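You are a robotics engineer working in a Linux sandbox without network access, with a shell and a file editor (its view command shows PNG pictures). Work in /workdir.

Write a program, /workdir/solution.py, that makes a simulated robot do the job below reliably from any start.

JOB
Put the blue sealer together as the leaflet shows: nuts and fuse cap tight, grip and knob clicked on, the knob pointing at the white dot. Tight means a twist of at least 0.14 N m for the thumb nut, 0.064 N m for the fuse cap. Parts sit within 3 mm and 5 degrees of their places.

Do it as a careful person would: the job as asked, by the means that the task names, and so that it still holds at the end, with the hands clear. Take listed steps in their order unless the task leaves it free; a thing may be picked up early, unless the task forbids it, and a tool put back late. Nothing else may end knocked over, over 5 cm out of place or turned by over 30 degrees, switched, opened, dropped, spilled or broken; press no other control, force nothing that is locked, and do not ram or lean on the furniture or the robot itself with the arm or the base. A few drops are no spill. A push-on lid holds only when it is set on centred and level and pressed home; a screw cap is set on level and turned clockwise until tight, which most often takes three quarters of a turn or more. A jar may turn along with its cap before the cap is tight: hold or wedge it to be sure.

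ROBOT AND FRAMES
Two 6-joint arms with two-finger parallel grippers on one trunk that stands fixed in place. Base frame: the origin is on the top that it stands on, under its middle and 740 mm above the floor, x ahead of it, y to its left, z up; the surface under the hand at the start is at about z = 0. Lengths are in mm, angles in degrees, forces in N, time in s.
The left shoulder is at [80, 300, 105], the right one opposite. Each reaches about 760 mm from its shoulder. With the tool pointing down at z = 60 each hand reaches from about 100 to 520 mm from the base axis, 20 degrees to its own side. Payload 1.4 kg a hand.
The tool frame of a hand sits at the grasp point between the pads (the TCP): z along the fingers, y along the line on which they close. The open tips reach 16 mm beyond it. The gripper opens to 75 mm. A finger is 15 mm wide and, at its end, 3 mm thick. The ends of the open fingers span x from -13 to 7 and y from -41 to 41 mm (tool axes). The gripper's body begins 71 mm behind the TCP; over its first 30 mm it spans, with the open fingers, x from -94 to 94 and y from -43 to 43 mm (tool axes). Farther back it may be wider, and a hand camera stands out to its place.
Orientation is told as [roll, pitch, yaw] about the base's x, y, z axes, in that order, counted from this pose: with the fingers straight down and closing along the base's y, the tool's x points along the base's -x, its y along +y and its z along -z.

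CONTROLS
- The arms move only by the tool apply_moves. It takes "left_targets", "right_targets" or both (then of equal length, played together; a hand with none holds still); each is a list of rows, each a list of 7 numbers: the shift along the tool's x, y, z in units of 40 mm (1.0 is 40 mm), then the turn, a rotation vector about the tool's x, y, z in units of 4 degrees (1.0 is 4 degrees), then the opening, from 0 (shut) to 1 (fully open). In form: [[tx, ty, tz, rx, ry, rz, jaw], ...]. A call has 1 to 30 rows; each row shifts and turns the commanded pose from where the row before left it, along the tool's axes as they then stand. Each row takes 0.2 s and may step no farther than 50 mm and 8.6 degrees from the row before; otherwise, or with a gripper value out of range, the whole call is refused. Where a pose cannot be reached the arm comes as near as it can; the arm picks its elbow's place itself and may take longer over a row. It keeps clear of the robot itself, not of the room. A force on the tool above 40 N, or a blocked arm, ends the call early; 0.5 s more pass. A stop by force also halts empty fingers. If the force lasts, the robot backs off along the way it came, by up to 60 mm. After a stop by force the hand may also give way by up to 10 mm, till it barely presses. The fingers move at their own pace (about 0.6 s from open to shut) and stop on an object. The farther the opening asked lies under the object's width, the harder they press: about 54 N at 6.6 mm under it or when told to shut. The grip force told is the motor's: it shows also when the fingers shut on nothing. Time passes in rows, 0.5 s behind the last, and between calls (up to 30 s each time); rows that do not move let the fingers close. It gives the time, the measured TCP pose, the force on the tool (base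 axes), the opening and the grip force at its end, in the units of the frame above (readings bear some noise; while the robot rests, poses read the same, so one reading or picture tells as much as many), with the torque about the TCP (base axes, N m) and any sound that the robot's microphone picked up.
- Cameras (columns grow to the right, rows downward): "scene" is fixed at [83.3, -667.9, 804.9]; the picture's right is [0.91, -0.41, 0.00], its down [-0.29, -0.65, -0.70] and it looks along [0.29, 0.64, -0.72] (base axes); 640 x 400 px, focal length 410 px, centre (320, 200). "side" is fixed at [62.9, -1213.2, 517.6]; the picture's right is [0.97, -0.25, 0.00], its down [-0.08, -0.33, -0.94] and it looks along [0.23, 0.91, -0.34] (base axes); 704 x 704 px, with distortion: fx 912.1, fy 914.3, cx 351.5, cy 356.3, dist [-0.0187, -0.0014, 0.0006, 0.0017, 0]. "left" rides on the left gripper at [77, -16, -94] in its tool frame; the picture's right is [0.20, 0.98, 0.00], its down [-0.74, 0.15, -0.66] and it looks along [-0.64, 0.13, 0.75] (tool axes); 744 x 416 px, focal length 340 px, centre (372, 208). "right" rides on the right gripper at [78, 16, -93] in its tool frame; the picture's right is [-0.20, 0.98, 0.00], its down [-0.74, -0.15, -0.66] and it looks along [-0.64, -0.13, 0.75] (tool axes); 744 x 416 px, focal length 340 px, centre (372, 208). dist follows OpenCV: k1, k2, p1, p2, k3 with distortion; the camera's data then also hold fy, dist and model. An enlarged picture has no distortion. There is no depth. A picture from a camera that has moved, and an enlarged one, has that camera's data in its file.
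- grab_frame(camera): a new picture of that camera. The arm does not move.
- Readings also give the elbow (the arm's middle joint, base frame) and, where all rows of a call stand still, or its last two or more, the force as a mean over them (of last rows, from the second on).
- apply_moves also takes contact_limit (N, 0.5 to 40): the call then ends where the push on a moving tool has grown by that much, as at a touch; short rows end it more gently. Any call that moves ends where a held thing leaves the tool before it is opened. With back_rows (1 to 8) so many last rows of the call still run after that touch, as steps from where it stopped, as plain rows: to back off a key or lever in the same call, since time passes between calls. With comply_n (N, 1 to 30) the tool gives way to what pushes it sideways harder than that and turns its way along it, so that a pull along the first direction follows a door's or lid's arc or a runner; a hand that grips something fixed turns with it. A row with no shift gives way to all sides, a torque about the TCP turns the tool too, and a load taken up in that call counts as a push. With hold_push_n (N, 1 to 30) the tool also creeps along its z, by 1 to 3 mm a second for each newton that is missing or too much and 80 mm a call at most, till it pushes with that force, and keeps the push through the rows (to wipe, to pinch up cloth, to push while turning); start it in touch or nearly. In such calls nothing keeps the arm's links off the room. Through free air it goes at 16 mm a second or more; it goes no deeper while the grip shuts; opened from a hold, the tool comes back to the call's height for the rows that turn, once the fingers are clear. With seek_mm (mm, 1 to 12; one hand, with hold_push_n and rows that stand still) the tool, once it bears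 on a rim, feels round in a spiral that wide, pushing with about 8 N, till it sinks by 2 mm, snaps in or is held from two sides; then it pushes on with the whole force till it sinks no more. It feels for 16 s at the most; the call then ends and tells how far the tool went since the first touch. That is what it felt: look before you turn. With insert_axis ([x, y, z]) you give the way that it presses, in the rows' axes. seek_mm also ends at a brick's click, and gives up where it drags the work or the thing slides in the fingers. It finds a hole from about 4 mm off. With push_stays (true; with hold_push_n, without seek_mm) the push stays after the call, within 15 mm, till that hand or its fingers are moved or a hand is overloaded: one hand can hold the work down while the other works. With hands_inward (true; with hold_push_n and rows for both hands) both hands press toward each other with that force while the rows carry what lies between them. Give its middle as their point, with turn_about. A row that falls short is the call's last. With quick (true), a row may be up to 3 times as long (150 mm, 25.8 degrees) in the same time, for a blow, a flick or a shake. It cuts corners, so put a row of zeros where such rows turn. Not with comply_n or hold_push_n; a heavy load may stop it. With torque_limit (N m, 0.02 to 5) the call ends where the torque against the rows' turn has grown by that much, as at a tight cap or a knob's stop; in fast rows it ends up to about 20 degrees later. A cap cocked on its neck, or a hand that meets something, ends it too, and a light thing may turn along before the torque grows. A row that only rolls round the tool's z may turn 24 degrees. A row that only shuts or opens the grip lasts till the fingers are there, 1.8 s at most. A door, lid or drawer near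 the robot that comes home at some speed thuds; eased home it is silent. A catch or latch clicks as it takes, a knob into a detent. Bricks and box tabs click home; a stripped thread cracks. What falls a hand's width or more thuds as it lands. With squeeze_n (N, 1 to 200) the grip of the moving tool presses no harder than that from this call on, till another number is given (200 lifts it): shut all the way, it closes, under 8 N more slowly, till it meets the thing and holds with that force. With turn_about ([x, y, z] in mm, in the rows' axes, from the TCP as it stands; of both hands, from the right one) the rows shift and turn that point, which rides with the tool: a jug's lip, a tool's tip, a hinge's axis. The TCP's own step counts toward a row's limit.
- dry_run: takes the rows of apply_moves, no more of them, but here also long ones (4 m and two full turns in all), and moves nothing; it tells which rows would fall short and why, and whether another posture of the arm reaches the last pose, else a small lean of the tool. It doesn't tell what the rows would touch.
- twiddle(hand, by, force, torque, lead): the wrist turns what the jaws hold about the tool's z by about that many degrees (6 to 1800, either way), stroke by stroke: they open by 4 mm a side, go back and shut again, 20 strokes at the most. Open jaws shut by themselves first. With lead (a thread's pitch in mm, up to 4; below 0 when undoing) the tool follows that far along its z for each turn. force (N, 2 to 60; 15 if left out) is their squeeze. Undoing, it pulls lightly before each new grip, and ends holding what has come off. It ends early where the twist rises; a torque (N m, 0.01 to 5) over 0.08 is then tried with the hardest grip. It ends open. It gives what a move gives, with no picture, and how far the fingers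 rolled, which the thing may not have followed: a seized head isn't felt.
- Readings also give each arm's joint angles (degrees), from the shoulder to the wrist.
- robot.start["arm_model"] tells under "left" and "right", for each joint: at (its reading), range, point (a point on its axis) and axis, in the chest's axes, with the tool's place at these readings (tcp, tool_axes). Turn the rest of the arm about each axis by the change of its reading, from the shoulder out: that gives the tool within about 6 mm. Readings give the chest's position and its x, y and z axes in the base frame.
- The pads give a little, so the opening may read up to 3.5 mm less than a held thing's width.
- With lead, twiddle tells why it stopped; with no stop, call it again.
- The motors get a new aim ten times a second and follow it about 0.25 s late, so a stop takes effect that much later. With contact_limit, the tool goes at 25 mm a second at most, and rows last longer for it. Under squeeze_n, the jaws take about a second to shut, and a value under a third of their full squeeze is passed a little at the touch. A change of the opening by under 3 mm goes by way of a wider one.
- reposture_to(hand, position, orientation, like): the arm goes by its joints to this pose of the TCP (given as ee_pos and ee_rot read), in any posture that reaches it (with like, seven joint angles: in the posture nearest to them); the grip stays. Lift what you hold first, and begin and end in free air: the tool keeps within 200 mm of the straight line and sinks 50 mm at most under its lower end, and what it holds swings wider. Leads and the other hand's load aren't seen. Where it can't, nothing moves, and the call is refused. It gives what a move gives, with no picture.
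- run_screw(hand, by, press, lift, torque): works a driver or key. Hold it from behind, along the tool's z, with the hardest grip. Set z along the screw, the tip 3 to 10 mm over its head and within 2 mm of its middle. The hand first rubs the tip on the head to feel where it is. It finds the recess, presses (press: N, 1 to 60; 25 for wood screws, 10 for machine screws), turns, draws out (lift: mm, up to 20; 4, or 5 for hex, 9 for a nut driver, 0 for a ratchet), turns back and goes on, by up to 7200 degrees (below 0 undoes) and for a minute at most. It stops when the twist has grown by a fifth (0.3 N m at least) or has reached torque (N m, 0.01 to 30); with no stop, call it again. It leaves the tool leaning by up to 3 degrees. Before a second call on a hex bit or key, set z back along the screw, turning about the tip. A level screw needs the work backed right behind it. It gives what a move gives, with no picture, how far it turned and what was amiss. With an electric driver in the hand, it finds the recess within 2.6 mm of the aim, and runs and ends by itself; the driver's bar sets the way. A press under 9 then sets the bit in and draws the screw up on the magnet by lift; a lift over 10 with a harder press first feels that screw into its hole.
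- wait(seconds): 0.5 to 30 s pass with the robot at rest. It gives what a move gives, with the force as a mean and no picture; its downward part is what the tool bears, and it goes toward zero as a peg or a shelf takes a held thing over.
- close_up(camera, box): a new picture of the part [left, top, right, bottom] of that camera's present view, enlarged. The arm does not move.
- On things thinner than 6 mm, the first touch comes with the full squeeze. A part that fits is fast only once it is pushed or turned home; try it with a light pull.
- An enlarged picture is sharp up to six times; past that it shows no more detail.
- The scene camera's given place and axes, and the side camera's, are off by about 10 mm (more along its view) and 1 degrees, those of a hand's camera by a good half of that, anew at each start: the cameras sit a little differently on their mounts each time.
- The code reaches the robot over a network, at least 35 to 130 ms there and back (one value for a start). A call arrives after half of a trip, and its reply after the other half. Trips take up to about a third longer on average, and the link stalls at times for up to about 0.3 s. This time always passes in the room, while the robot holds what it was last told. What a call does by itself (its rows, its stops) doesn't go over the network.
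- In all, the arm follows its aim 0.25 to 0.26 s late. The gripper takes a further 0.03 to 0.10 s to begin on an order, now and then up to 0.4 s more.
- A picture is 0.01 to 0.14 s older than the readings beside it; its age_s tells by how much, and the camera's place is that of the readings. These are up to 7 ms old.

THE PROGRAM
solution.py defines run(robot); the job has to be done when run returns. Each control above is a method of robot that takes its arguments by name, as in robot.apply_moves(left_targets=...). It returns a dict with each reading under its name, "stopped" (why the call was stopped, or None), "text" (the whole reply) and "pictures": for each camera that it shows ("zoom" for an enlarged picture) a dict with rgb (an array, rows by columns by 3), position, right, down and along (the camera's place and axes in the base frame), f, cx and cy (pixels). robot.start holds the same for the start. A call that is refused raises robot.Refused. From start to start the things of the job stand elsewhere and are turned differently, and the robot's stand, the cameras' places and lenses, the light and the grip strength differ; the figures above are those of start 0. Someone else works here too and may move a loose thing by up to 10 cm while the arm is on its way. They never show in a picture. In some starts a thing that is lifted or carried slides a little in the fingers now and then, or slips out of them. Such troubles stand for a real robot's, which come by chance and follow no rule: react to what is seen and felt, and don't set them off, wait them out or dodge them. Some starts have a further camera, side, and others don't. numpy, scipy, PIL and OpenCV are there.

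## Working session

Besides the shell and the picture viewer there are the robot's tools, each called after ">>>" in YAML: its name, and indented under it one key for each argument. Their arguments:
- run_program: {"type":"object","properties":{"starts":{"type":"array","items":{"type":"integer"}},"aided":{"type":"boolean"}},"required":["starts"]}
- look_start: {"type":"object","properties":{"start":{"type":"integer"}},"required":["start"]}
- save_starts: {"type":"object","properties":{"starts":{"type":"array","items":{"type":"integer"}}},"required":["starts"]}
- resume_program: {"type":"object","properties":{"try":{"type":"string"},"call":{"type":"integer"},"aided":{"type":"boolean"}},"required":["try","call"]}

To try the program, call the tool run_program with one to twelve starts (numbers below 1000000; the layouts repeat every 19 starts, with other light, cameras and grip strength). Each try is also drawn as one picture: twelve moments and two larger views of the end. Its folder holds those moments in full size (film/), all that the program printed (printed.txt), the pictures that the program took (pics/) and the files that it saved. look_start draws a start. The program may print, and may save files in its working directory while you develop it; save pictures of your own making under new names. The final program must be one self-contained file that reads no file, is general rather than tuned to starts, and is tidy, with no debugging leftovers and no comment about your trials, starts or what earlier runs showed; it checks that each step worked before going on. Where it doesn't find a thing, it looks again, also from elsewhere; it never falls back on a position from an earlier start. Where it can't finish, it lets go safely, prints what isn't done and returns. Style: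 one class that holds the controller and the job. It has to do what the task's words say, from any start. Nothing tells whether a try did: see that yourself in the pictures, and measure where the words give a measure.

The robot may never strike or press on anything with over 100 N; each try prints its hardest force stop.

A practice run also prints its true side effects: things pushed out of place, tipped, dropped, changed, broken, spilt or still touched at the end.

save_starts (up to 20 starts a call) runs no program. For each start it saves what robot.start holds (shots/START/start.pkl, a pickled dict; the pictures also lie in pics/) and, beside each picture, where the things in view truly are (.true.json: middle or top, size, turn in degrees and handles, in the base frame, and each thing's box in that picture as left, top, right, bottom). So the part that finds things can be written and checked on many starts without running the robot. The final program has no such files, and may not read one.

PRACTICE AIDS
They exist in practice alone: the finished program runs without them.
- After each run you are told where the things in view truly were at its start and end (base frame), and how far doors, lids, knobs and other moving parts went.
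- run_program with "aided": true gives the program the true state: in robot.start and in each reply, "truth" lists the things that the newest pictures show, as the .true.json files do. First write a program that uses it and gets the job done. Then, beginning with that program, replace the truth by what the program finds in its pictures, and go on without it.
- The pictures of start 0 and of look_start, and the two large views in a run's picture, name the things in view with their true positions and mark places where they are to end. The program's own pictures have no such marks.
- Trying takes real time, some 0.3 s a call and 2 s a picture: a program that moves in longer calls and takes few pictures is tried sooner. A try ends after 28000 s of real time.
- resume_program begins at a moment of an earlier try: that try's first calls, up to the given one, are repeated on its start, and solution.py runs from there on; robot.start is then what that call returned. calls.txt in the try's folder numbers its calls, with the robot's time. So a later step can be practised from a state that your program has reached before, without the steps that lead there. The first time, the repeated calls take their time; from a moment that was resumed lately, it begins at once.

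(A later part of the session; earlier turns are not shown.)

```bash
cd /workdir/src; cat c_models.py
```

```text
# ---------------------------------------------------------------- models

def hand_bodies(opening):
    """The fingers and the gripper's body in the tool's frame."""
    tip = [(3.8, 0, 16.3), (-4.7, 0, 16.3), (5.55, 2.75, 15), (-4.7, 2.75, 15)]
    knee = [(8.4, 0.1, -11.9), (5.9, 7.35, -11.9), (-27.3, 0.1, -11.9), (-27.3, 6.35, -11.9)]
    root = [(6.95, 3.25, -50.9), (6.95, 22.6, -50.9), (-62.7, 3.25, -50.9), (-62.7, 12, -50.9)]
    slide = [(x, y, z) for x, wide in ((9, 24), (-95, 12)) for y in (1.5, wide) for z in (-53, -72)]
    bodies = [box((-95, 24), (-46, 46), (-90, -67))]
    for side in (1, -1):
        for corners, tint in ((tip + knee, "black"), (knee + root, "black"), (slide, None)):
            bodies.append(solid(np.add(corners, (0, opening / 2, 0)) * (1, side, 1), tint))
    return bodies


def base_bodies():
    """The sealer's base. Origin: on its top, midway between the terminals; x to the hinge, y to the back."""
    bodies = [box((-125, 165), (-40, 39.9), (-47.5, 0), "blue", 4.3), box((-85, 85.9), (-88, -30), (-47.5, 0), "blue", 4.3),
              box((-73, 73), (-9.6, 9.6), (0, 4)), rod((-58, -62, 0), 7.95, 0, 16, "unblue", 0.3),
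              disc((-58, -62, 16), 3.75), rod((55, -62, 0), 2.95, 0, 11.5, "any", 1),
              disc((55, -82, 0), 2.5, "white"), disc((5, -72, 0.3), 4, "red")]
    for side in (-1, 1):
        cheek = [(145 + 12 * np.cos(a), y * side, 27.7 + 12 * np.sin(a)) for a in np.linspace(0, np.pi, 19) for y in (15, 23)]
        bodies += [rod((92 * side, 0, 0), 7.9, 0, 8, "white", 0.4), rod((92 * side, 0, 0), 2.4, 8, 24.4, "brass", 0.7),
                   rod((0, 25.5 * side, 0), 2.4, 0, 18.6, "any", 0.7),
                   rod((52 * side, 25.5, 0), 2.4, 0, 6.2, "any", 1), rod((52 * side, -25.5, 0), 2.4, 0, 6.2, "any", 1),
                   box((145 + 12 * side, 145 + 15.5 * side), (-15, 15), (0, 27)),
                   solid(cheek + [(x, y * side, 0) for x in (133, 157) for y in (15, 23)], "any", creases=True),
                   disc((145, 15 * side, 27.7), 3.5, axis=Y), disc((145, 23 * side, 27.7), 3.5, axis=Y)]
    return bodies


BASE, BASE_HEIGHT = base_bodies(), 50
BASE_TOP = grid([-125, -60, 20, 90, 160], [-85, -40, 0, 40], [0])
LINK_BODIES = {1: [box((-38, 38), (-38, 38), (-20, 300))], 2: [box((-35, 280), (-38, 38), (-35, 98))],
               3: [box((-35, 105), (-38, 38), (-110, 0))], 6: [box((-98, 0), (-50, 50), (-205, -67)), box((0, 104), (-42, 42), (-135, -78))]}
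STAND = [box((-55, 55), (-55, 55), (0, 900))] + [box((15, 108), (y - 48, y + 48), (0, 145)) for y in (-300, 300)]

LEAFLET = [box((0, 1), (-210, 210), (6, 307), "white"), box((2, 160), (-150, 150), (0, 305))]
LEANING = turn(Y, 30)
NEXT_PLACE = [box((0, 200), (-500, 0), (0, 320))]
BOARD = [box((-100, 100), (-55, 55), (0, 8), "tan", 0.7), rod((-60, -30, 0), 8.7, 8, 20, "any", 0.4, creases=True),
         box((39.5, 60), (-23, 8), (8, 20), "any", creases=True), box((46, 54), (-45.5, -34), (8, 13.4), "any")] + [
    box((x - 4.8, x + 4.8), (20.5, 50), (8, 19.1), "any", creases=True) for x in (-55.3, 55.3)]
AHEAD, UP, TIP = np.array([1.0, 0, 0]), np.array([0, 0, 1.0]), 16.3
TRUSTED = 0.3
PINCH = shift(z=TIP - 4)
UPSIDE_DOWN, ON_SIDE, TOPPLED = turn(X, 180), turn(X, 90), turn(Y, 90)


def along(z, *xs):
    return [(x, 0, z) for x in sorted({*xs, *np.negative(xs)})]


def extent(bodies, pose=SAME):
    """The lowest and the highest corner of the box round a model."""
    corners = np.vstack([apply(pose, body.corners) + way * body.soft for body in bodies for way in (-1, 1)])
    return corners.min(0), corners.max(0)


def grounded(bodies, pose):
    """The pose, raised so that the model touches the table."""
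    return shift(z=-extent(bodies, pose)[0][Z]) @ pose


def grasps_of(bodies, period, long, width, depth, pinches, lying=SAME):
    """The tool's poses for pinching a part across a `width` at one of the `pinches`, from above as it is `lying`, with
    the fingertips `depth` beyond. Also: those poses once the pads have squared the part up, and how awkward they are."""
    low, high = extent(bodies, lying)
    yaws = [0] if period < 360 and lying is SAME else [0, 180] if long or lying is TOPPLED else np.arange(0, 360, 15 if period else 360)
    at, yaw, skew, tilt, lean = grid(range(len(pinches)), yaws, spaced(15 * long, 15), np.arange(-50, 60 - 20 * long, 10), spaced(20, 10)).T
    points = apply(lying, pinches)[at.astype(int)]
    tips, sideways = points[:, Z] - low[Z] - depth * np.cos(np.radians(tilt)), abs(np.sin(np.radians(lean)))
    lowest = (points[:, Z] - low[Z] - depth).clip(1.2, 3.3)
    rise = (np.maximum(lowest, 1.2 + (width / 2 + 5.5) * sideways) + 4.7 * abs(np.sin(np.radians(tilt))) - tips).clip(0)
    overlap = (high - low)[Z] - tips - rise - width / 2 * sideways
    keep = overlap > 1
    at = inverse(lying) @ shift(*(points + np.outer(rise, UP)).T)
    poses, squared = (at @ turn(Z, yaw + k * skew) @ turn(Y, tilt) @ turn(X, k * lean) @ DOWN @ shift(z=depth - TIP) for k in (1, 0))
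    rough = (lean != 0) | (skew != 0) | (lying is not SAME and lying is not TOPPLED)
    awkward = abs(points[:, X]) * long / 60 + abs(lean) / 8 + abs(skew) / 10 + (4 - overlap).clip(0) + 6 * (depth < 0)
    return [x[keep] for x in (poses, squared, np.full(len(keep), width), rough, awkward)]


def kind_of(name, bodies, period, holds, entry, drop=0.0, rests=None, lean=0, way=UP, play=2.2, squeeze=200, twist=0.0, clicks=False, pushes=0):
    """A kind of part. It stands on its origin and looks the same after a turn by `period`. It is taken by one of
    its `holds` (see grasps_of), the first of which serves to fit it, and may lie as they or its `rests` say.
    Let go on the table with a `lean`, it still falls into its first rest.
    It comes to its place against `way`, can first touch `entry` short of it, is let go `drop` short of it
    and is taken to be there when it is seen less than `play` from it and has clicked or had its `pushes`."""
    low, high = extent(bodies)
    radius, long = (high - low)[1:].max() / 2, bool(high[X] - low[X] > 50)
    inset = np.eye(3)[X if long else Z] * ((high - low) / 2 - radius).clip(0)
    grasps, squared, widths, rough, awkward = map(np.concatenate, zip(*(grasps_of(bodies, period, long, *hold) for hold in holds)))
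    rests = [grounded(bodies, rest) for rest in rests or [SAME] + [hold[3] for hold in holds[1:]]]
    stopovers = [(rests[0], 0, 1.5), (rests[0], lean, 2.5)][:1 + bool(lean)] + [(rests[-1], 0, 40), (TOPPLED, 15, 80), (UPSIDE_DOWN, 0, 120)] * (not long)
    return SimpleNamespace(
        name=name, bodies=bodies, period=period, width=holds[0][0], entry=entry, drop=drop, rests=rests, way=way, play=play,
        squeeze=squeeze, twist=twist, clicks=clicks, pushes=pushes, long=long, low=low, high=high, middle=(low + high) / 2,
        ends=grid([low[X], high[X]] if long else [0], [0], [0]), turns=turn(Z, np.arange(0, 360, max(period, 15))),
        balls=beads((low + high) / 2 - inset, (low + high) / 2 + inset, radius, int((high - low)[X if long else Z] / radius)),
        stopovers=[(grounded(bodies, turn(Y, tilt) @ rest), grounded(bodies, rest), cost) for rest, tilt, cost in stopovers],
        grasps=grasps, squared=squared, widths=widths, rough=rough, awkward=awkward)


def round_holds(width, z, depth):
    return [(width, depth, [(0, 0, z)], lying) for lying in (SAME, UPSIDE_DOWN, TOPPLED)]


def lever_bodies():
    lug = [(132 + 11 * np.cos(a), y, 11 - 11 * np.sin(a)) for a in np.linspace(0, np.pi, 19) for y in (-14, 14)]
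    return [box((-143, 140.5), (-14, 14), (21, 36), "blue", 3), box((-78, 52), (-6, 6), (3.5, 21), "any", weight=0.5),
            box((-78, 52), (-6, 6), (0, 3.5), "red"), solid([*lug, *grid((121, 143), (-14, 14), [22])], "any", creases=True),
            rod((-121.5, 0, 0), 3.8, 36, 46, "unblue", 1, weight=4), *(disc((132, y, 11), 3.5, axis=Y, weight=3) for y in (-14, 14))]


STATIONS = (0, 15, 30, 45, 57)
BAR = kind_of("insulating bar", [box((-70, 70), (-7, 7), (0, 14), "red", 0.7)], 180, [(14, 4, along(10, *STATIONS))], 4)
ELEMENT = kind_of(
    "heating element", [box((-84, 84), (-2, 2), (6.6, 7.3), "any", weight=0.3)] + [
        body for x in (-92, 92) for body in (rod((x, 0, 0), 7.9, 0, 8, "red", 0.4), disc((x, 0, 8), 3.2), disc((x, 0, 0), 3.2))], 180,
    [(4, 5, along(7, 0, 18, 36)), (15.8, 3, along(4, 92), UPSIDE_DOWN), (8, 4, along(4, 92), ON_SIDE)], 16.4, drop=7, play=4)
NUT = kind_of(
    "thumb nut", [lathe((0, 0, 0), [(10.4, 8.3), (11, 8.9), (11, 16.4), (10, 18)], "brass"), rod((0, 0, 0), 6.1, 0, 8.3, "brass"),
                  disc((0, 0, 18), 2.8), disc((0, 0, 18), 10, weight=0.5), disc((0, 0, 0), 2.8), disc((0, 0, 0), 6)], 0,
    round_holds(21.4, 13, 4), 9.6, drop=4.6, rests=[SAME, UPSIDE_DOWN, TOPPLED, turn(Y, 62.5)], lean=13, twist=0.14)
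COVER = kind_of(
    "strip cover", [box((-68, 68), (-12.3, 12.3), (0, 17), "tan", 0.1, creases=True), box((-68, 68), (-20.5, 20.5), (0, 1), "tan")], 180,
    [(24.6, 5, along(10, *STATIONS)), (41, 5, along(1, *STATIONS), UPSIDE_DOWN), (17, 6, np.add(along(8.5, *STATIONS), (0, 9, 0)), ON_SIDE)],
    18.6, rests=[SAME, UPSIDE_DOWN, turn(X, 117)], play=1.8)
STRIP = kind_of(
    "clamp strip", [box((-65, 65), (-10, 10), (0, 8), "grey", 0.3, creases=True)] + [
        disc((x, 0, z), 2.9, weight=3) for x in (-52, 0, 52) for z in (0, 8)], 180,
    [(20, 3, along(6.5, *STATIONS)), (8, 5, along(4, *STATIONS), ON_SIDE)], 17.6, drop=13.6)
FUSE = kind_of("fuse", [rod((0, 0, 0), 2.9, 0.1, 31.9, "grey"), *(disc((0, 0, z), 2.95, weight=2.5) for z in (0, 5.9, 26.1, 32))], 0,
               [(6, 4, [(0, 0, 24)]), (6, 3, [(0, 0, 26)], TOPPLED)], 16, play=5, squeeze=12)
FUSE.turns, FUSE.stopovers = np.vstack([FUSE.turns, shift(z=32) @ UPSIDE_DOWN @ FUSE.turns]), FUSE.stopovers[1:2]
KNOB = kind_of(
    "timer knob", [lathe((0, 0, 0), [(12.9, 2), (12.75, 16), (12.4, 16.5)], "grey", weight=0.4), disc((0, 0, 16.5), 12.6),
                   rod((0, 0, 0), 14.15, 0, 1.9, "any", weight=0.4), disc((0, 0, 0), 3),
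                   box((-1.15, 1.15), (-12, -0.1), (16.5, 16.9), "red", weight=3)], 360,
    round_holds(26, 10.5, 4.5), 11.5, drop=2, lean=35, clicks=True, pushes=4)
CAP = kind_of("fuse cap", [lathe((0, 0, 0), [(9.6, 0.2), (9.7, 18.5), (9.1, 21.6)], "black"), disc((0, 0, 21.6), 9, weight=0.5),
                           disc((0, 0, 0.2), 4.2, weight=0.5)], 0, round_holds(19.4, 14, 5), 17, drop=2.5, lean=22, twist=0.064)
LEVER = kind_of("pressure arm", lever_bodies(), 360, [(28, 6, along(29, 0, 20, 40, 60)), (28, 6, along(26, 0, 20, 40, 60), UPSIDE_DOWN)] + [
    (36, 8, along(18, 0, 20, 40), turn(X, roll)) for roll in (90, -90)], 22, rests=[SAME, turn(Y, 2.2) @ UPSIDE_DOWN, ON_SIDE, turn(X, -90)])
PIN = kind_of(
    "hinge pin", [lathe((0, 0, 0), [(8.4, -15), (8.9, -14.5), (8.9, -0.5), (8.4, 0)], "black", axis=X),
                  lathe((0, 0, 0), [(3, 0), (3, 47), (1.5, 49)], "any", axis=X, weight=0.7)], 360,
    [(17.8, 5, [(-8.5, 0, 0)]), (15, -3.6, [(-7.5, 0, 0)], turn(Z, 90)), (17.8, 5, [(-7.5, 0, 0)], turn(Y, -90))], 49, drop=1,
    rests=[turn(Y, 7), turn(Y, -90)], lean=-40, way=np.array([0, -1.0, 0]), play=4, pushes=1)
PIN.turns = turn(X, spaced(45, 15))
GRIP = kind_of("palm grip", [lathe((0, 0, 0), [(19.2, 13.4), (19.6, 15), (19.6, 20.7), (16.9, 23.5), (8, 25.2), (1, 26)], "black"),
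                             rod((0, 0, 0), 15.4, 0, 13.4, "black"), disc((0, 0, 0), 4, weight=0.5)], 0,
               round_holds(39.2, 17, 8), 10, drop=2, rests=[SAME, UPSIDE_DOWN, TOPPLED, turn(Y, 74)], lean=28, clicks=True, pushes=4)
PEG, HINGE = shift(-121.5, 0, 36), shift(145, -23, 27.7) @ turn(Z, 90)

# The leaflet's steps: each part with its place on the base.
STEPS = [(BAR, SAME), (ELEMENT, shift(z=8)), (NUT, shift(92, 0, 16)), (NUT, shift(-92, 0, 16)), (COVER, SAME),
         (STRIP, shift(0, 25.5, 1)), (STRIP, shift(0, -25.5, 1)), (NUT, shift(0, 25.5, 9)), (NUT, shift(0, -25.5, 9)),
         (FUSE, shift(-58, -62)), (KNOB, shift(55, -62)), (CAP, shift(-58, -62, 15.2)), (LEVER, shift(13, 0, 16.9)),
         (PIN, HINGE), (GRIP, shift(13, 0, 16.9) @ PEG)]


def pointed(view, pose):
    """The knob's pose, turned so that its pointer lies where a picture shows red."""
    poses = pose @ turn(Z, np.arange(0, 360, 4))
    colours = sample(view.rgb, project(view, apply(poses, grid([0], np.arange(-9, -3), [16.8]))))
    pose = poses[cv2.GaussianBlur((np.log(colours + 8) @ TINTS["red"]).mean(1), (1, 5), 0).argmax()]
    pointer, score = fit([view], KNOB.bodies[-1:], pose, (1.5, 1.5, 0.1, 0.1, 0.1, 12), 5)
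    return pose @ turn(Z, yaw_of(inverse(pose) @ pointer) * (score > 0.4))


def jostled(views, kind, pose, blur, shifts, turns):
    """The best of the poses that come from shifting a part and turning it about its middle, and its score."""
    pivot = shift(*apply(pose, kind.middle)[0])
    motions = nudge(np.c_[np.repeat(shifts, len(turns), 0), np.tile(turns, (len(shifts), 1))])
    return search(views, kind.bodies, pose, step_between(pose, pivot @ motions @ inverse(pivot) @ pose), max(blur, 1))


def centred(kind, pose, middle):
    return shift(*middle - apply(pose, kind.middle)[0]) @ pose


def triangulated(views, kind, pose, blur):
    """Where two pictures best show a part that is turned as a pose says, and how well. Their lines of sight to it
    may miss each other a little, so the views are also given, with the second moved to make them meet."""
    middle, eyes = apply(pose, kind.middle)[0], np.array([place_of(view.camera) for view in views])
    shared, rows, scores, shifts = unit(np.cross(*eyes - middle)), spaced(21, 1.5), [], []
    for view, eye, reach in zip(views, eyes, (21, 33)):
        moves = grid(rows, spaced(reach, 1.5)) @ [shared, np.cross(unit(eye - middle), shared)]
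        table = scores_of([view], kind.bodies, pose, np.c_[moves @ pose[:3, :3], 0 * moves], blur).reshape(len(rows), -1)
        scores.append(table.max(1))
        shifts.append(moves.reshape(*table.shape, 3)[range(len(rows)), table.argmax(1)])
    totals = np.add.outer(*scores) - (np.subtract.outer(rows, rows) / 20) ** 2
    i, j = np.unravel_index(totals.argmax(), totals.shape)
    rays = middle + [shifts[0][i], shifts[1][j]] - eyes
    first, second = eyes + rays * np.linalg.lstsq(rays.T * [1, -1], eyes[1] - eyes[0], rcond=None)[0][:, None]
    return centred(kind, pose, first), totals.max(), [views[0], altered(views[1], camera=shift(*first - second) @ views[1].camera)]


def identify(views, kind, guess):
    """How a part lies that may have come to rest in any way, from a picture from above and one from aside.
    Gives its pose and how well they show it."""
    middle, eye = apply(guess, kind.middle)[0], place_of(views[0].camera)
    pixel, found = views[0].focal / length(eye - middle), []

    def roughly(pose):
        if not kind.long:
            return triangulated(views, kind, pose, 0.9 * pixel)
        shifts = grid(spaced(14, 2), spaced(14, 2), spaced(20, 20)) @ np.array([(1, 0, 0), (0, 1, 0), unit(eye - middle)])
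        pose = jostled(views[:1], kind, pose, 1.2 * pixel, shifts, np.outer(spaced(6, 1.5), UP))[0]
        sight, across = unit(eye - apply(pose, kind.middle)[0]), unit(np.cross(UP, pose[:3, X] + 1e-3))
        return *jostled(views, kind, pose, 1.5 * pixel, np.outer(spaced(40, 2), sight), np.outer(spaced(36, 2), across)), views

    for rest in kind.rests:
        yaws = yaw_of(guess) + np.array([0, 180]) if kind.long else np.arange(0, 360, 360 if abs(rest[Z, Z]) > 0.9 else 15)
        coarse = [roughly(centred(kind, turn(Z, yaw) @ turn(Y, tilt) @ rest, middle)) for yaw, tilt in grid(yaws, [0, 15] if kind is FUSE else [0])]
        for pose, _, pair in sorted(coarse, key=lambda result: -result[1])[:4]:
            for size in (2, 1):
                pose = jostled(pair, kind, pose, 0.7 * size * pixel, grid(*[spaced(size, size)] * 3), np.zeros((1, 3)))[0]
                pose = fit(pair, kind.bodies, pose, (4, 4, 4, 8, 8, 8), max(4, size * pixel))[0]
            if kind is KNOB:
                pose = pointed(max(pair, key=lambda view: unit(place_of(inverse(pose) @ view.camera))[Z]), pose)
            fits = [fit([view], kind.bodies, pose, (1.5, 1.5, 1.5, 1, 1, 1), max(4, pixel))[0] for view in pair]
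            found.append((fits[0], np.mean([likeness(view, kind.bodies, seen) for view, seen in zip(pair, fits)])))
    pose, score = max(found, key=lambda result: result[1])
    return settled(kind, pose, eye), score


def settled(kind, pose, eye):
    """The pose, moved along the line of sight and laid flat if that is nearly how it would rest on the table."""
    if not kind.long and abs(pose[Z, Z]) < 0.7:
        pose = pose @ turn(Z, np.degrees(np.arctan2(-pose[Z, Y], -pose[Z, X])))
    middle, rest = apply(pose, kind.middle)[0], max(kind.rests, key=lambda rest: rest[Z, :3] @ pose[Z, :3])
    flat = turn(Z, yaw_of(pose @ inverse(rest))) @ rest
    height = apply(flat, kind.middle)[0, Z]
    if abs(middle[Z] - height) > 8 or length(step_between(flat, pose)[3 + kind.long:]) > (5 if kind.long else 10 if kind is FUSE else 25):
        return pose
    return centred(kind, flat, middle + (eye - middle) * (height - middle[Z]) / (eye - middle)[Z])


def sight_part(views, kind, guess, start, slack, axes, loyalty=0.0):
    """Fits a part to pairs of whole and enlarged pictures, near a guess and near another start. The second fit
    wins only if it is better by `loyalty` for each millimetre that it lies from the first."""
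    fits = [fit(views if kind.long else views[1::2], kind.bodies, guess, slack, 4, pose, axes) for pose in (guess, start)]
    near, far = (np.mean([agreement(view, kind.bodies, pose, 1.2) for view in views[1::2]]) for pose, _ in fits)
    jump = length(apply(fits[0][0], kind.balls[:, :3]) - apply(fits[1][0], kind.balls[:, :3])).max()
    pose, score = fits[int(far > near + 0.01 + loyalty * min(jump, 6))]
    return pointed(views[1], pose) if kind is KNOB and pose[Z, Z] > 0.9 else pose, score


def sight_moved(views, kind, guess, trials, slack):
    """Fits a part that may have been moved from a guess by some trial motions, which are tried in turns."""
    pose, views = guess, [coarsened(view, guess) for view in views]
    for motions in trials:
        pose = search(views[1::2], kind.bodies, pose, step_between(pose, motions @ pose), 1.8)[0]
    return sight_part(views, kind, guess, pose, slack, guess)


def trust_in(views, kind, pose):
    """How well the pictures from the holding hand and from the other bear out a part's pose, also along its length."""
    own, other = (search([view], kind.bodies, pose, np.zeros((1, 6)), 1.2, 28)[1] for view in views[1::2])
    ends = search(views[1::2], kind.bodies, pose, np.zeros((1, 6)), 1.5, 25, AHEAD)[1] if kind.long else 1
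    return min(other, (own + other) / 2, ends + 0.12)


def sight_held(views, kind, tool, guess):
    """The pose of a part between the pads and the trust in it. It is sought near a guess, across the hand's own
    line of sight and then along it, and farther afield if that finds nothing to trust."""
    pinch, compact = tool @ PINCH, kind is PIN or not kind.long

    def moved(pose, some, steps, blur=1.5):
        pivot = pinch if kind.long else shift(*apply(pose, kind.middle)[0] - place_of(tool)) @ tool
        return search(some, kind.bodies, pose, step_between(pose, pivot @ nudge(steps) @ inverse(pivot) @ pose), blur)[0]

    def fitted(prior, start):
        slack, axes = ((3, 1.2, 2, 0.05, 4, 1.5), prior) if kind.long else ((3, 1, 2, 0.3, 3, 0.3), tool)
        pose = sight_part(views, kind, prior, start, slack, axes, 0.012 * compact)[0]
        return pose, trust_in(views, kind, pose)

    pose, eye = guess, place_of(inverse(tool) @ views[0].camera)
    sight = unit((apply(inverse(tool) @ guess, kind.middle)[0] * compact - eye) * (1, 0, 1))
    for some, deep, across in ((views[1:2], spaced(10, 5), spaced(9, 0.75)), (views[1::2], spaced(12, 0.75), spaced(1.5, 0.75))):
        steps = grid(deep, spaced(0.7, 0.7), across, [0], spaced(15, 1.5), [0])
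        steps[:, :3] = steps[:, :3] @ np.array([sight, (0, 1, 0), np.cross(sight, (0, 1, 0))])
        pose = moved(pose, some, steps)
    near = fitted(guess, pose)
    if near[1] > TRUSTED + 0.15:
        return near
    if compact:
        steps = grid(spaced(14, 1), [0], spaced(14, 1), [0], spaced(12, 4), [0])
        starts = [moved(pinch @ turn(Y, tilt) @ inverse(pinch) @ guess, views[1::2], steps) for tilt in spaced(90, 30)]
    else:
        steps = np.outer(spaced(10.5, 0.75), np.eye(6)[X])
        starts = [search(views[1::2], kind.bodies, near[0] @ shift(x), steps, 1.5, 25, AHEAD)[0] for x in spaced(40, 20)]
    far = max((fitted(start, start) for start in starts), key=lambda result: result[1])
    return far if far[1] > max(near[1] + 0.2, 0.6 if compact else 0.4) else near


def between_pads(in_hand, grasp):
    """How a part can sit between flat pads: as a grasp says, but for a shift along them and a turn about their axis."""
    x, _, z, _, tilt, _ = step_between(PINCH, in_hand @ grasp @ PINCH)
    return PINCH @ shift(x, 0, z) @ turn(Y, tilt) @ inverse(grasp @ PINCH)
```

```bash
cd /workdir/src; cat h_fit.py
```

```text
    # -------- fitting

    def hover(self, hand, goal, lift):
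        part = self.load[hand]
        self.arrive(hand, self.tool_for(hand, goal, lift), 0.8, apply(part.in_hand, part.kind.balls[:, :3]))

    def line_up(self, hand, goal, lift):
        """Brings the load in line with its goal, `lift` short of it, and tells how far short it is then seen."""
        for attempt in range(4):
            self.hover(hand, goal, lift)
            short, aside = self.measure(hand, goal)
            if aside < 1 + 0.3 * attempt:
                break
        return short

    def wiggle(self, hand, tool, middle, way, arm=np.inf):
        """Feels round in a spiral about a pose of the tool, across a way and, with an `arm`, turning about `middle`."""
        count = np.arange(1, 29)
        size = np.interp(count, [0, 22, 28], [1, 4.5, 0])
        first = unit(np.cross(way, (1, 0, 0)))
        across = np.outer(size * np.cos(0.8 * count), first) + np.outer(size * np.sin(0.8 * count), np.cross(way, first))
        tools = shift(*(middle + across).T) @ turn(Z, np.degrees(size * np.sin(0.5 * count) / arm)) @ shift(*-middle) @ tool
        self.steer(hand, [self.posture(hand, pose) for pose in (*tools, tool)])

    def peck(self, hand, goal, short):
        """Taps round about the mouth where the load is held up. Gives the step from the goal to where it went in."""
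        way = self.load[hand].kind.way
        for count in range(1, 13):
            angle = 2.4 * count + self.setbacks
            near = shift(*1.15 * np.sqrt(count) * (np.cos(angle) * AHEAD + np.sin(angle) * np.cross(way, AHEAD))) @ goal
            self.glide(hand, shift(*4 * self.base[:3, :3] @ way) @ self.tool(hand), pace=2)
            self.hover(hand, near, short + 4)
            self.glide(hand, self.tool_for(hand, near, short - 5), pace=2)
            if self.held_misses(hand, goal)[0] < short - 2.5:
                return step_between(goal, near)
        return np.zeros(6)

    def corrected(self, hand, goal, bias):
        """A step from the goal to aim at, changed so as to make up for how far aside of it the load is."""
        part = self.load[hand]
        way, off = part.kind.way @ goal[:3, :3], step_between(self.base @ goal, self.tool(hand) @ part.in_hand)
        aside = np.r_[off[:3] - way * (off[:3] @ way), 0, 0, off[5] * way[Z] * (part.kind.period > 0)]
        return (bias - 0.6 * aside).clip(-MOST_BIAS, MOST_BIAS)

    def centre(self, hand, goal, lift, bias=np.zeros(6)):
        """Slides a load that is in its place to the middle of its play, and tells how it then misses its goal."""
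        for attempt in range(6):
            self.glide(hand, self.tool_for(hand, goal @ nudge(bias), lift), pace=1.5)
            short, aside = self.measure(hand, goal)
            if aside < 1.1 + 0.15 * attempt:
                break
            bias = self.corrected(hand, goal, bias)
        return short, aside

    def advance(self, hand, goal, short):
        """Moves the load in, a little at a time, and feels round where it is held up. Tells whether it got in."""
        part, snags, snagged, bias = self.load[hand], 0, False, np.zeros(6)
        kind, way = part.kind, self.base[:3, :3] @ part.kind.way
        while snags < 3:
            at_mouth = short > kind.entry - 2.5
            depth = max(min(short, kind.entry) - (5.5 if snagged or at_mouth else 10), kind.drop - 1.5)
            if snagged and at_mouth and (snags > 1 or kind in (PIN, CAP)):
                bias = self.peck(hand, goal, short)
            else:
                tool = self.tool_for(hand, goal @ nudge(bias), depth)
                self.glide(hand, tool, pace=2)
                if snagged:
                    self.wiggle(hand, tool, place_of(self.base @ goal), way, 100 if kind.long and way[Z] > 0.5 else np.inf)
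            before, (short, aside) = short, self.measure(hand, goal)
            bias = self.corrected(hand, goal, bias)
            if part.clicked or short < min(kind.entry - 1.6, kind.drop + kind.play + 0.8):
                if kind in (COVER, LEVER):
                    return max(self.centre(hand, goal, -0.5, bias)) < 3
                if part.clicked or aside < 3.3:
                    self.glide(hand, self.tool_for(hand, goal @ nudge(bias / 2), kind.drop - (5 if kind is PIN else 1.5)), pace=2.5)
                    return True
            snagged = short > min(before, kind.entry) - 2 or short > depth + 4
            snags += snagged
        return False

    def insert(self, hand, goal):
        """Brings the load into its place, as far as it is to be held."""
        part = self.load[hand]
        kind = part.kind
        part.insertions += 1
        if not self.at_place(kind, apply(self.tool(hand) @ part.in_hand, kind.middle)[0], goal):
            self.go(hand, self.posture(hand, shift(z=16) @ self.tool_for(hand, goal, kind.entry + 5)))
        self.watch_load(hand)
        short, aside = self.measure(hand, goal)
        for _ in range(1 if kind is CAP else 2):
            tool = self.tool_for(hand, goal, kind.drop)
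            posture = self.posture(hand, tool)
            if (self.clearance(hand, posture, self.opening(hand), (), [part], PARKED)[0] < -4 - self.setbacks
                    or length(step_between(tool, tool_at(self.roots[hand], posture))[3:]) > 8):
                raise Setback(f"the {kind.name} has shifted too far in the fingers")
            if short > kind.entry - 1.6 or aside > (9 if kind in (COVER, LEVER) else 3.3):
                if short < kind.entry + 2:
                    self.glide(hand, shift(*(kind.entry + 4 - short) * self.base[:3, :3] @ kind.way) @ self.tool(hand))
                    part.clicked = False
                short = self.line_up(hand, goal, kind.entry + 4)
            if self.advance(hand, goal, short):
                return
            short, aside = self.held_misses(hand, goal)[0], np.inf
        raise Setback(f"the {kind.name} does not go in")

    def press(self, hand, goal):
        """Presses the load down on its place till it clicks, or with about 30 N."""
        part, tool = self.load[hand], self.tool_for(hand, goal, 0)
        for depth in range(5, 80, 5):
            if part.clicked or self.reply[hand + "_wrist_force"][Z] > 30 or (tool - self.tool(hand))[Z, 3] > 8:
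                break
            if self.lead(hand, [self.posture(hand, shift(z=-depth) @ tool)] * 2):
                break
            self.note("press", depth, np.array(self.reply[hand + "_wrist_force"]), step_between(tool, self.tool(hand)), self.reply.get("heard"))
        self.steer(hand, [self.posture(hand, self.tool(hand))] * 2)

    def strokes(self, axis, width):
        """The hand, and the tool's poses about an upright axis, for the longest and straightest stroke clockwise."""
        yaws, found = np.arange(360, -360, -7.5), []
        for hand in SIDES:
            x, y, _ = place_of(axis) - place_of(self.roots[hand])
            radial = shift(*place_of(axis)) @ turn(Z, np.degrees(np.arctan2(y, x)))
            for rise, outward, tilt in grid([0, 1.5], [0, 5, 10, 15], [0, -10, 10, -20, 20, -30, 30]):
                tools = radial @ shift(z=rise) @ turn(Y, -outward) @ turn(Z, yaws) @ turn(Y, tilt) @ DOWN @ shift(z=4 - TIP)
                free = np.isfinite(self.toil(hand, tools, 8 * UP))
                if free.any():
                    free[free] = self.clearance(hand, joints_for(self.roots[hand], tools[free]), width + 10, (), self.parts, PARKED) > 1.8 - self.setbacks / 2
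                    run = max(np.split(np.arange(len(yaws)), np.flatnonzero(np.diff(free)) + 1), key=lambda run: free[run].sum())
                    found.append((free[run].sum() / (1 + rise / 5 + (outward / 7) ** 2 + (tilt / 20) ** 2), hand, tools[run]))
        worth, hand, tools = max(found, key=lambda option: option[0], default=(0, None, None))
        if not worth or len(tools) < 6:
            raise Setback("there is no room to turn the hand")
        return hand, tools

    def screw(self, part, goal):
        """Screws a part down, stroke by stroke with a light grip, then tightens it with the hardest.
        The strokes are quick only where little but the wrist's roll moves, else the arm would shake."""
        kind = part.kind
        head = shift(z=kind.high[Z] - 3.5)
        hand, tools = self.strokes(self.base @ goal @ head, kind.width)
        tools = inverse(self.base) @ tools
        self.note("strokes", hand, len(tools), np.degrees(np.arccos(-tools[[0, -1], 2, 2].clip(-1, 1))))
        self.park(OTHER[hand])
        at, self.jaw[hand] = len(tools) // 2, kind.width + 11
        self.go(hand, self.posture(hand, self.base @ shift(z=kind.drop + 32) @ tools[at]))
        lift = min(self.inspect(hand, part, goal, False), kind.drop + 1)
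        self.jaw[hand] = kind.width + 11
        self.glide(hand, self.base @ shift(z=lift + 22) @ tools[at], pace=10)
        self.arrive(hand, self.base @ shift(z=lift + 10) @ tools[at], 1.3)
        self.glide(hand, self.base @ shift(z=lift) @ tools[at])
        for _ in range(int(3200 / 7.5 / (len(tools) - 1)) + 3):
            postures = np.array([self.posture(hand, tool) for tool in self.base @ shift(z=lift) @ tools])
            stride = 3 if abs(postures[3:] - postures[:-3])[:, :5].max() < 5 else 1
            self.steer(hand, [*postures[at:0:-stride], postures[0]], quick=stride > 1)
            self.learn_sag(hand, postures[0], 0.5)
            self.grip(hand, 0, squeeze_n=10)
            if abs(self.opening(hand) - kind.width) > 3:
                raise Setback(f"the fingers lost the {kind.name}")
            stopped = self.lead(hand, [*postures[stride:-1:stride], postures[-1]], torque_limit=0.1 if kind.twist > 0.1 else 0.06, quick=stride > 1)
            at = abs(postures[:, 5] - self.joints(hand)[5]).argmin()
            self.note("stroke", at, self.reply[hand + "_torque"][Z], self.opening(hand), apply(inverse(self.base @ goal) @ self.tool(hand), [(0, 0, TIP)])[0], stopped and stopped[20:60], self.reply.get("heard"))
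            lift, stiff = max(0.0, lift - at * 7.5 / 360 * 0.8), "torque" in str(stopped) or self.reply[hand + "_torque"][Z] > 0.12
            self.grip(hand, kind.width + 11)
            if stiff:
                self.steer(hand, [*postures[at:0:-stride], postures[0]], quick=stride > 1)
                tight = self.tighten(hand, postures, kind.twist)
                at = abs(postures[:, 5] - self.joints(hand)[5]).argmin()
                if tight:
                    self.back_off(hand)
                    return hand
                self.grip(hand, kind.width + 11)
        raise Setback(f"the {kind.name} does not get tight")

    def tighten(self, hand, postures, twist):
        """Turns on in small steps till the readings, which include the wrist's friction, show well over a twist."""
        self.grip(hand, 0, squeeze_n=200)
        twists, wanted = [0.0], 0.07 + 1.6 * twist
        for share in np.arange(0.3, min(len(postures) - 1, 64 * twist), 2 * twist):
            posture = postures[int(share)] + share % 1 * (postures[int(share) + 1] - postures[int(share)])
            self.steer(hand, [posture] * 2)
            twists.append(self.reply[hand + "_torque"][Z])
            if np.mean(twists[-2:]) > wanted or twists[-1] > 1.3 * wanted:
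                self.note("tight", np.round(twists, 2).tolist(), self.reply.get("heard"))
                return True
        self.note("not tight", np.round(twists, 2).tolist())
        return False

    # -------- the steps

    def find_peg(self, goal):
        """The palm grip's place on the pressure arm, which has some play on its hinge."""
        hand = self.gather(GRIP, self.base @ goal @ shift(z=-16))
        views = self.observe(hand, self.surroundings(GRIP, self.base @ goal @ shift(z=-10), 25))
        for view in views:
            view.blockers = view.blockers[:-1]
        arm = self.base @ goal @ inverse(PEG)
        hinge = arm @ shift(132, 0, 11)
        yaw, pitch = grid(spaced(3.5, 0.15), spaced(1.2, 0.15)).T
        pose, score = sight_moved(views, LEVER, arm, [hinge @ turn(Z, yaw) @ turn(Y, pitch) @ inverse(hinge)], (1, 3, 2, 0.3, 0.6, 1.2))
        self.note("inspect", LEVER.name, score, step_between(arm, pose), [v.n for v in views], pose, self.base, [likeness(v, LEVER.bodies, pose) for v in views[1::2]])
        if score < 0.3:
            raise Setback("the peg was not made out")
        return shift(*place_of(inverse(self.base) @ pose @ PEG))

    def sits(self, part, goal):
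        """Whether a part was last seen sitting as it should before any screwing."""
        if part is None or part.pose is None or part.suspect:
            return False
        kind, play = part.kind, part.kind.play + min(0.2 * self.setbacks, 0.6)
        short, aside = self.misses(kind, part.pose, goal)
        return (part.clicked or part.pushes >= kind.pushes) and short < play + (kind.drop if kind.twist else 0) and aside < play

    def rub_in(self, part, goal):
        """Works a clamp strip that lies on its dowels down onto them, since the fingers can't grasp it there."""
        spot = (40 * np.sign((part.pose[:3, X] @ UP) or 1), 0, part.kind.high[Z])
        spots = apply(part.pose, [spot])
        size, angle = np.linspace(0, 4, 16), np.arange(16) * 1.2
        move = (apply(self.base @ goal, [spot]) - spots) * (1, 1, 0)
        self.rub(part, spots, np.vstack([0 * move, move + np.c_[size * np.cos(angle), size * np.sin(angle), 0 * size], move]) - 7 * UP)

    def push_home(self, part, goal):
        """Pushes a part that is nearly in its place with the shut fingertips: the pin on its head, others from above."""
        kind = part.kind
        if kind is PIN:
            head, way = apply(self.base @ goal, [(kind.low[X], 0, -3)]), self.base[:3, :3] @ kind.way
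            gap = max(self.misses(kind, part.pose, goal)[0], 0) + 12
            self.rub(part, head + gap * way, np.outer([0, -gap - 6], way))
        else:
            self.rub(part, apply(part.pose, [kind.high * UP]), np.outer([-10, -25 - 5 * part.pushes], UP))
        part.pushes += 1

    def set_in(self, kind, goal, part):
        """Fetches a part, brings it into its place and lets it go. Tells the part and the hand."""
        hand, end = self.fetch(kind, goal, part)
        part = self.load[hand]
        if not (kind is GRIP and part.clicked):
            self.insert(hand, end)
        if kind.clicks:
            self.press(hand, end)
        if kind is GRIP and part.clicked:
            self.centre(hand, shift(y=-goal[Y, 3]) @ end, 1)
        self.let_go(hand)
        part.suspect = False
        return part, hand

    def part_near(self, kind, goal):
        """The part that an earlier attempt has left at or near its place, if any."""
        return next((part for part in self.parts if part.kind is kind and part.middle() is not None
                     and length(part.middle() - apply(self.base @ goal, kind.middle)[0]) < kind.entry + 25), None)

    def install(self, kind, goal):
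        """Fits a part and checks it."""
        place = self.find_peg(goal) if kind is GRIP and not self.parts[0].clicked else goal
        part = self.part_near(kind, place)
        if part is not None:
            self.inspect(self.gather(kind, self.base @ place), part, place)
        if not self.sits(part, goal):
            hand, begun = None, self.setbacks % 3 and part is not None and part.pose is not None
            if begun and kind is STRIP:
                self.rub_in(part, goal)
            elif not (begun and kind.pushes and not part.clicked and self.at_place(kind, part.middle(), place)):
                part, hand = self.set_in(kind, place, part)
            if kind.pushes and not part.clicked:
                self.push_home(part, place)
                hand = None
            self.inspect(hand or self.gather(kind, self.base @ goal), part, goal)
            if not self.sits(part, goal):
                raise Setback(f"the {kind.name} does not sit right")
        if kind is GRIP:
            self.push_home(Part(PIN, self.base @ HINGE), HINGE)
        if kind.twist and self.inspect(self.screw(part, goal), part, goal, False) > 2.5 + self.setbacks / 2:
            raise Setback(f"the {kind.name} is not down on its seat")
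        self.parts.remove(part)

    def reopen(self, kind, suspect):
        """Counts an earlier step as not done, so that its part is looked at again or, if `suspect`, set in anew."""
        for number in self.done:
            if STEPS[number][0] is kind:
                self.parts.insert(0, Part(kind, self.base @ STEPS[number][1], suspect=suspect))
                self.set_done([other for other in self.done if other != number])

    def carry_out(self, last):
        """Does the leaflet's steps up to one. A cap that has been taken off again may have drawn out the fuse,
        and a pin that does not go in may mean that the pressure arm's hole is out of line."""
        kind, goal = STEPS[last]
        part = self.parts[0]
        if part.kind is kind and kind in (CAP, PIN) and part.insertions > (kind is PIN) and self.part_near(kind, goal) is None:
            part.insertions = 0
            self.reopen(FUSE if kind is CAP else LEVER, kind is PIN)
        for number in range(last + 1):
            if number not in self.done:
                self.install(*STEPS[number])
                self.set_done(self.done + [number])

    def draw_clear(self, hand):
        """Draws a hand back from whatever it is at."""
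        part = self.load[hand]
        if part is not None and part.clicked:
            self.let_go(hand)
        elif part is not None:
            middle = apply(self.tool(hand) @ part.in_hand, part.kind.middle)[0]
            if any(kind is part.kind and self.at_place(kind, middle, goal) for kind, goal in STEPS):
                self.glide(hand, shift(*self.base[:3, :3] @ part.kind.way * (part.kind.entry + 6)) @ self.tool(hand))
        if self.clearance(hand, self.joints(hand), self.opening(hand), self.load_balls(hand))[0] < 8:
            if self.load[hand] is None:
                self.back_off(hand)
            self.glide(hand, shift(z=20) @ self.tool(hand))

    def recover(self):
        """Brings both hands into free air, and empty, after a setback."""
        for hand in sorted(SIDES, key=lambda hand: self.load[hand] is not None):
            with suppress(Setback):
                self.draw_clear(hand)
            if self.load[hand] is not None:
                self.put_away(hand)
        if self.base_lost:
            self.relocate_base()

    def persist(self, action, tries):
        """Tries an action again and again till it works, and tells whether it did."""
        for self.setbacks in range(tries):
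            try:
                if self.setbacks:
                    self.recover()
                action()
                return True
            except Exception as setback:
                print(f"Setback: {setback}")
                self.note("setback", repr(setback))
        return False

    def clear_away(self):
        self.recover()
        for hand in SIDES:
            self.jaw[hand] = FULL_OPENING
            self.park(hand)

    def assemble(self):
        """Does the whole job, or as much of it as can be done in the leaflet's order."""
        if self.persist(self.calibrate, 3) and self.persist(self.survey, 3):
            for number in range(len(STEPS)):
                if not self.persist(partial(self.carry_out, number), 14):
                    break
        self.persist(self.clear_away, 4)
        left = ", ".join(kind.name for number, (kind, _) in enumerate(STEPS) if number not in self.done)
        print(f"Not done: {left}." if left else "The sealer is put together.")


def run(robot):
    SealerAssembly(robot).assemble()
```

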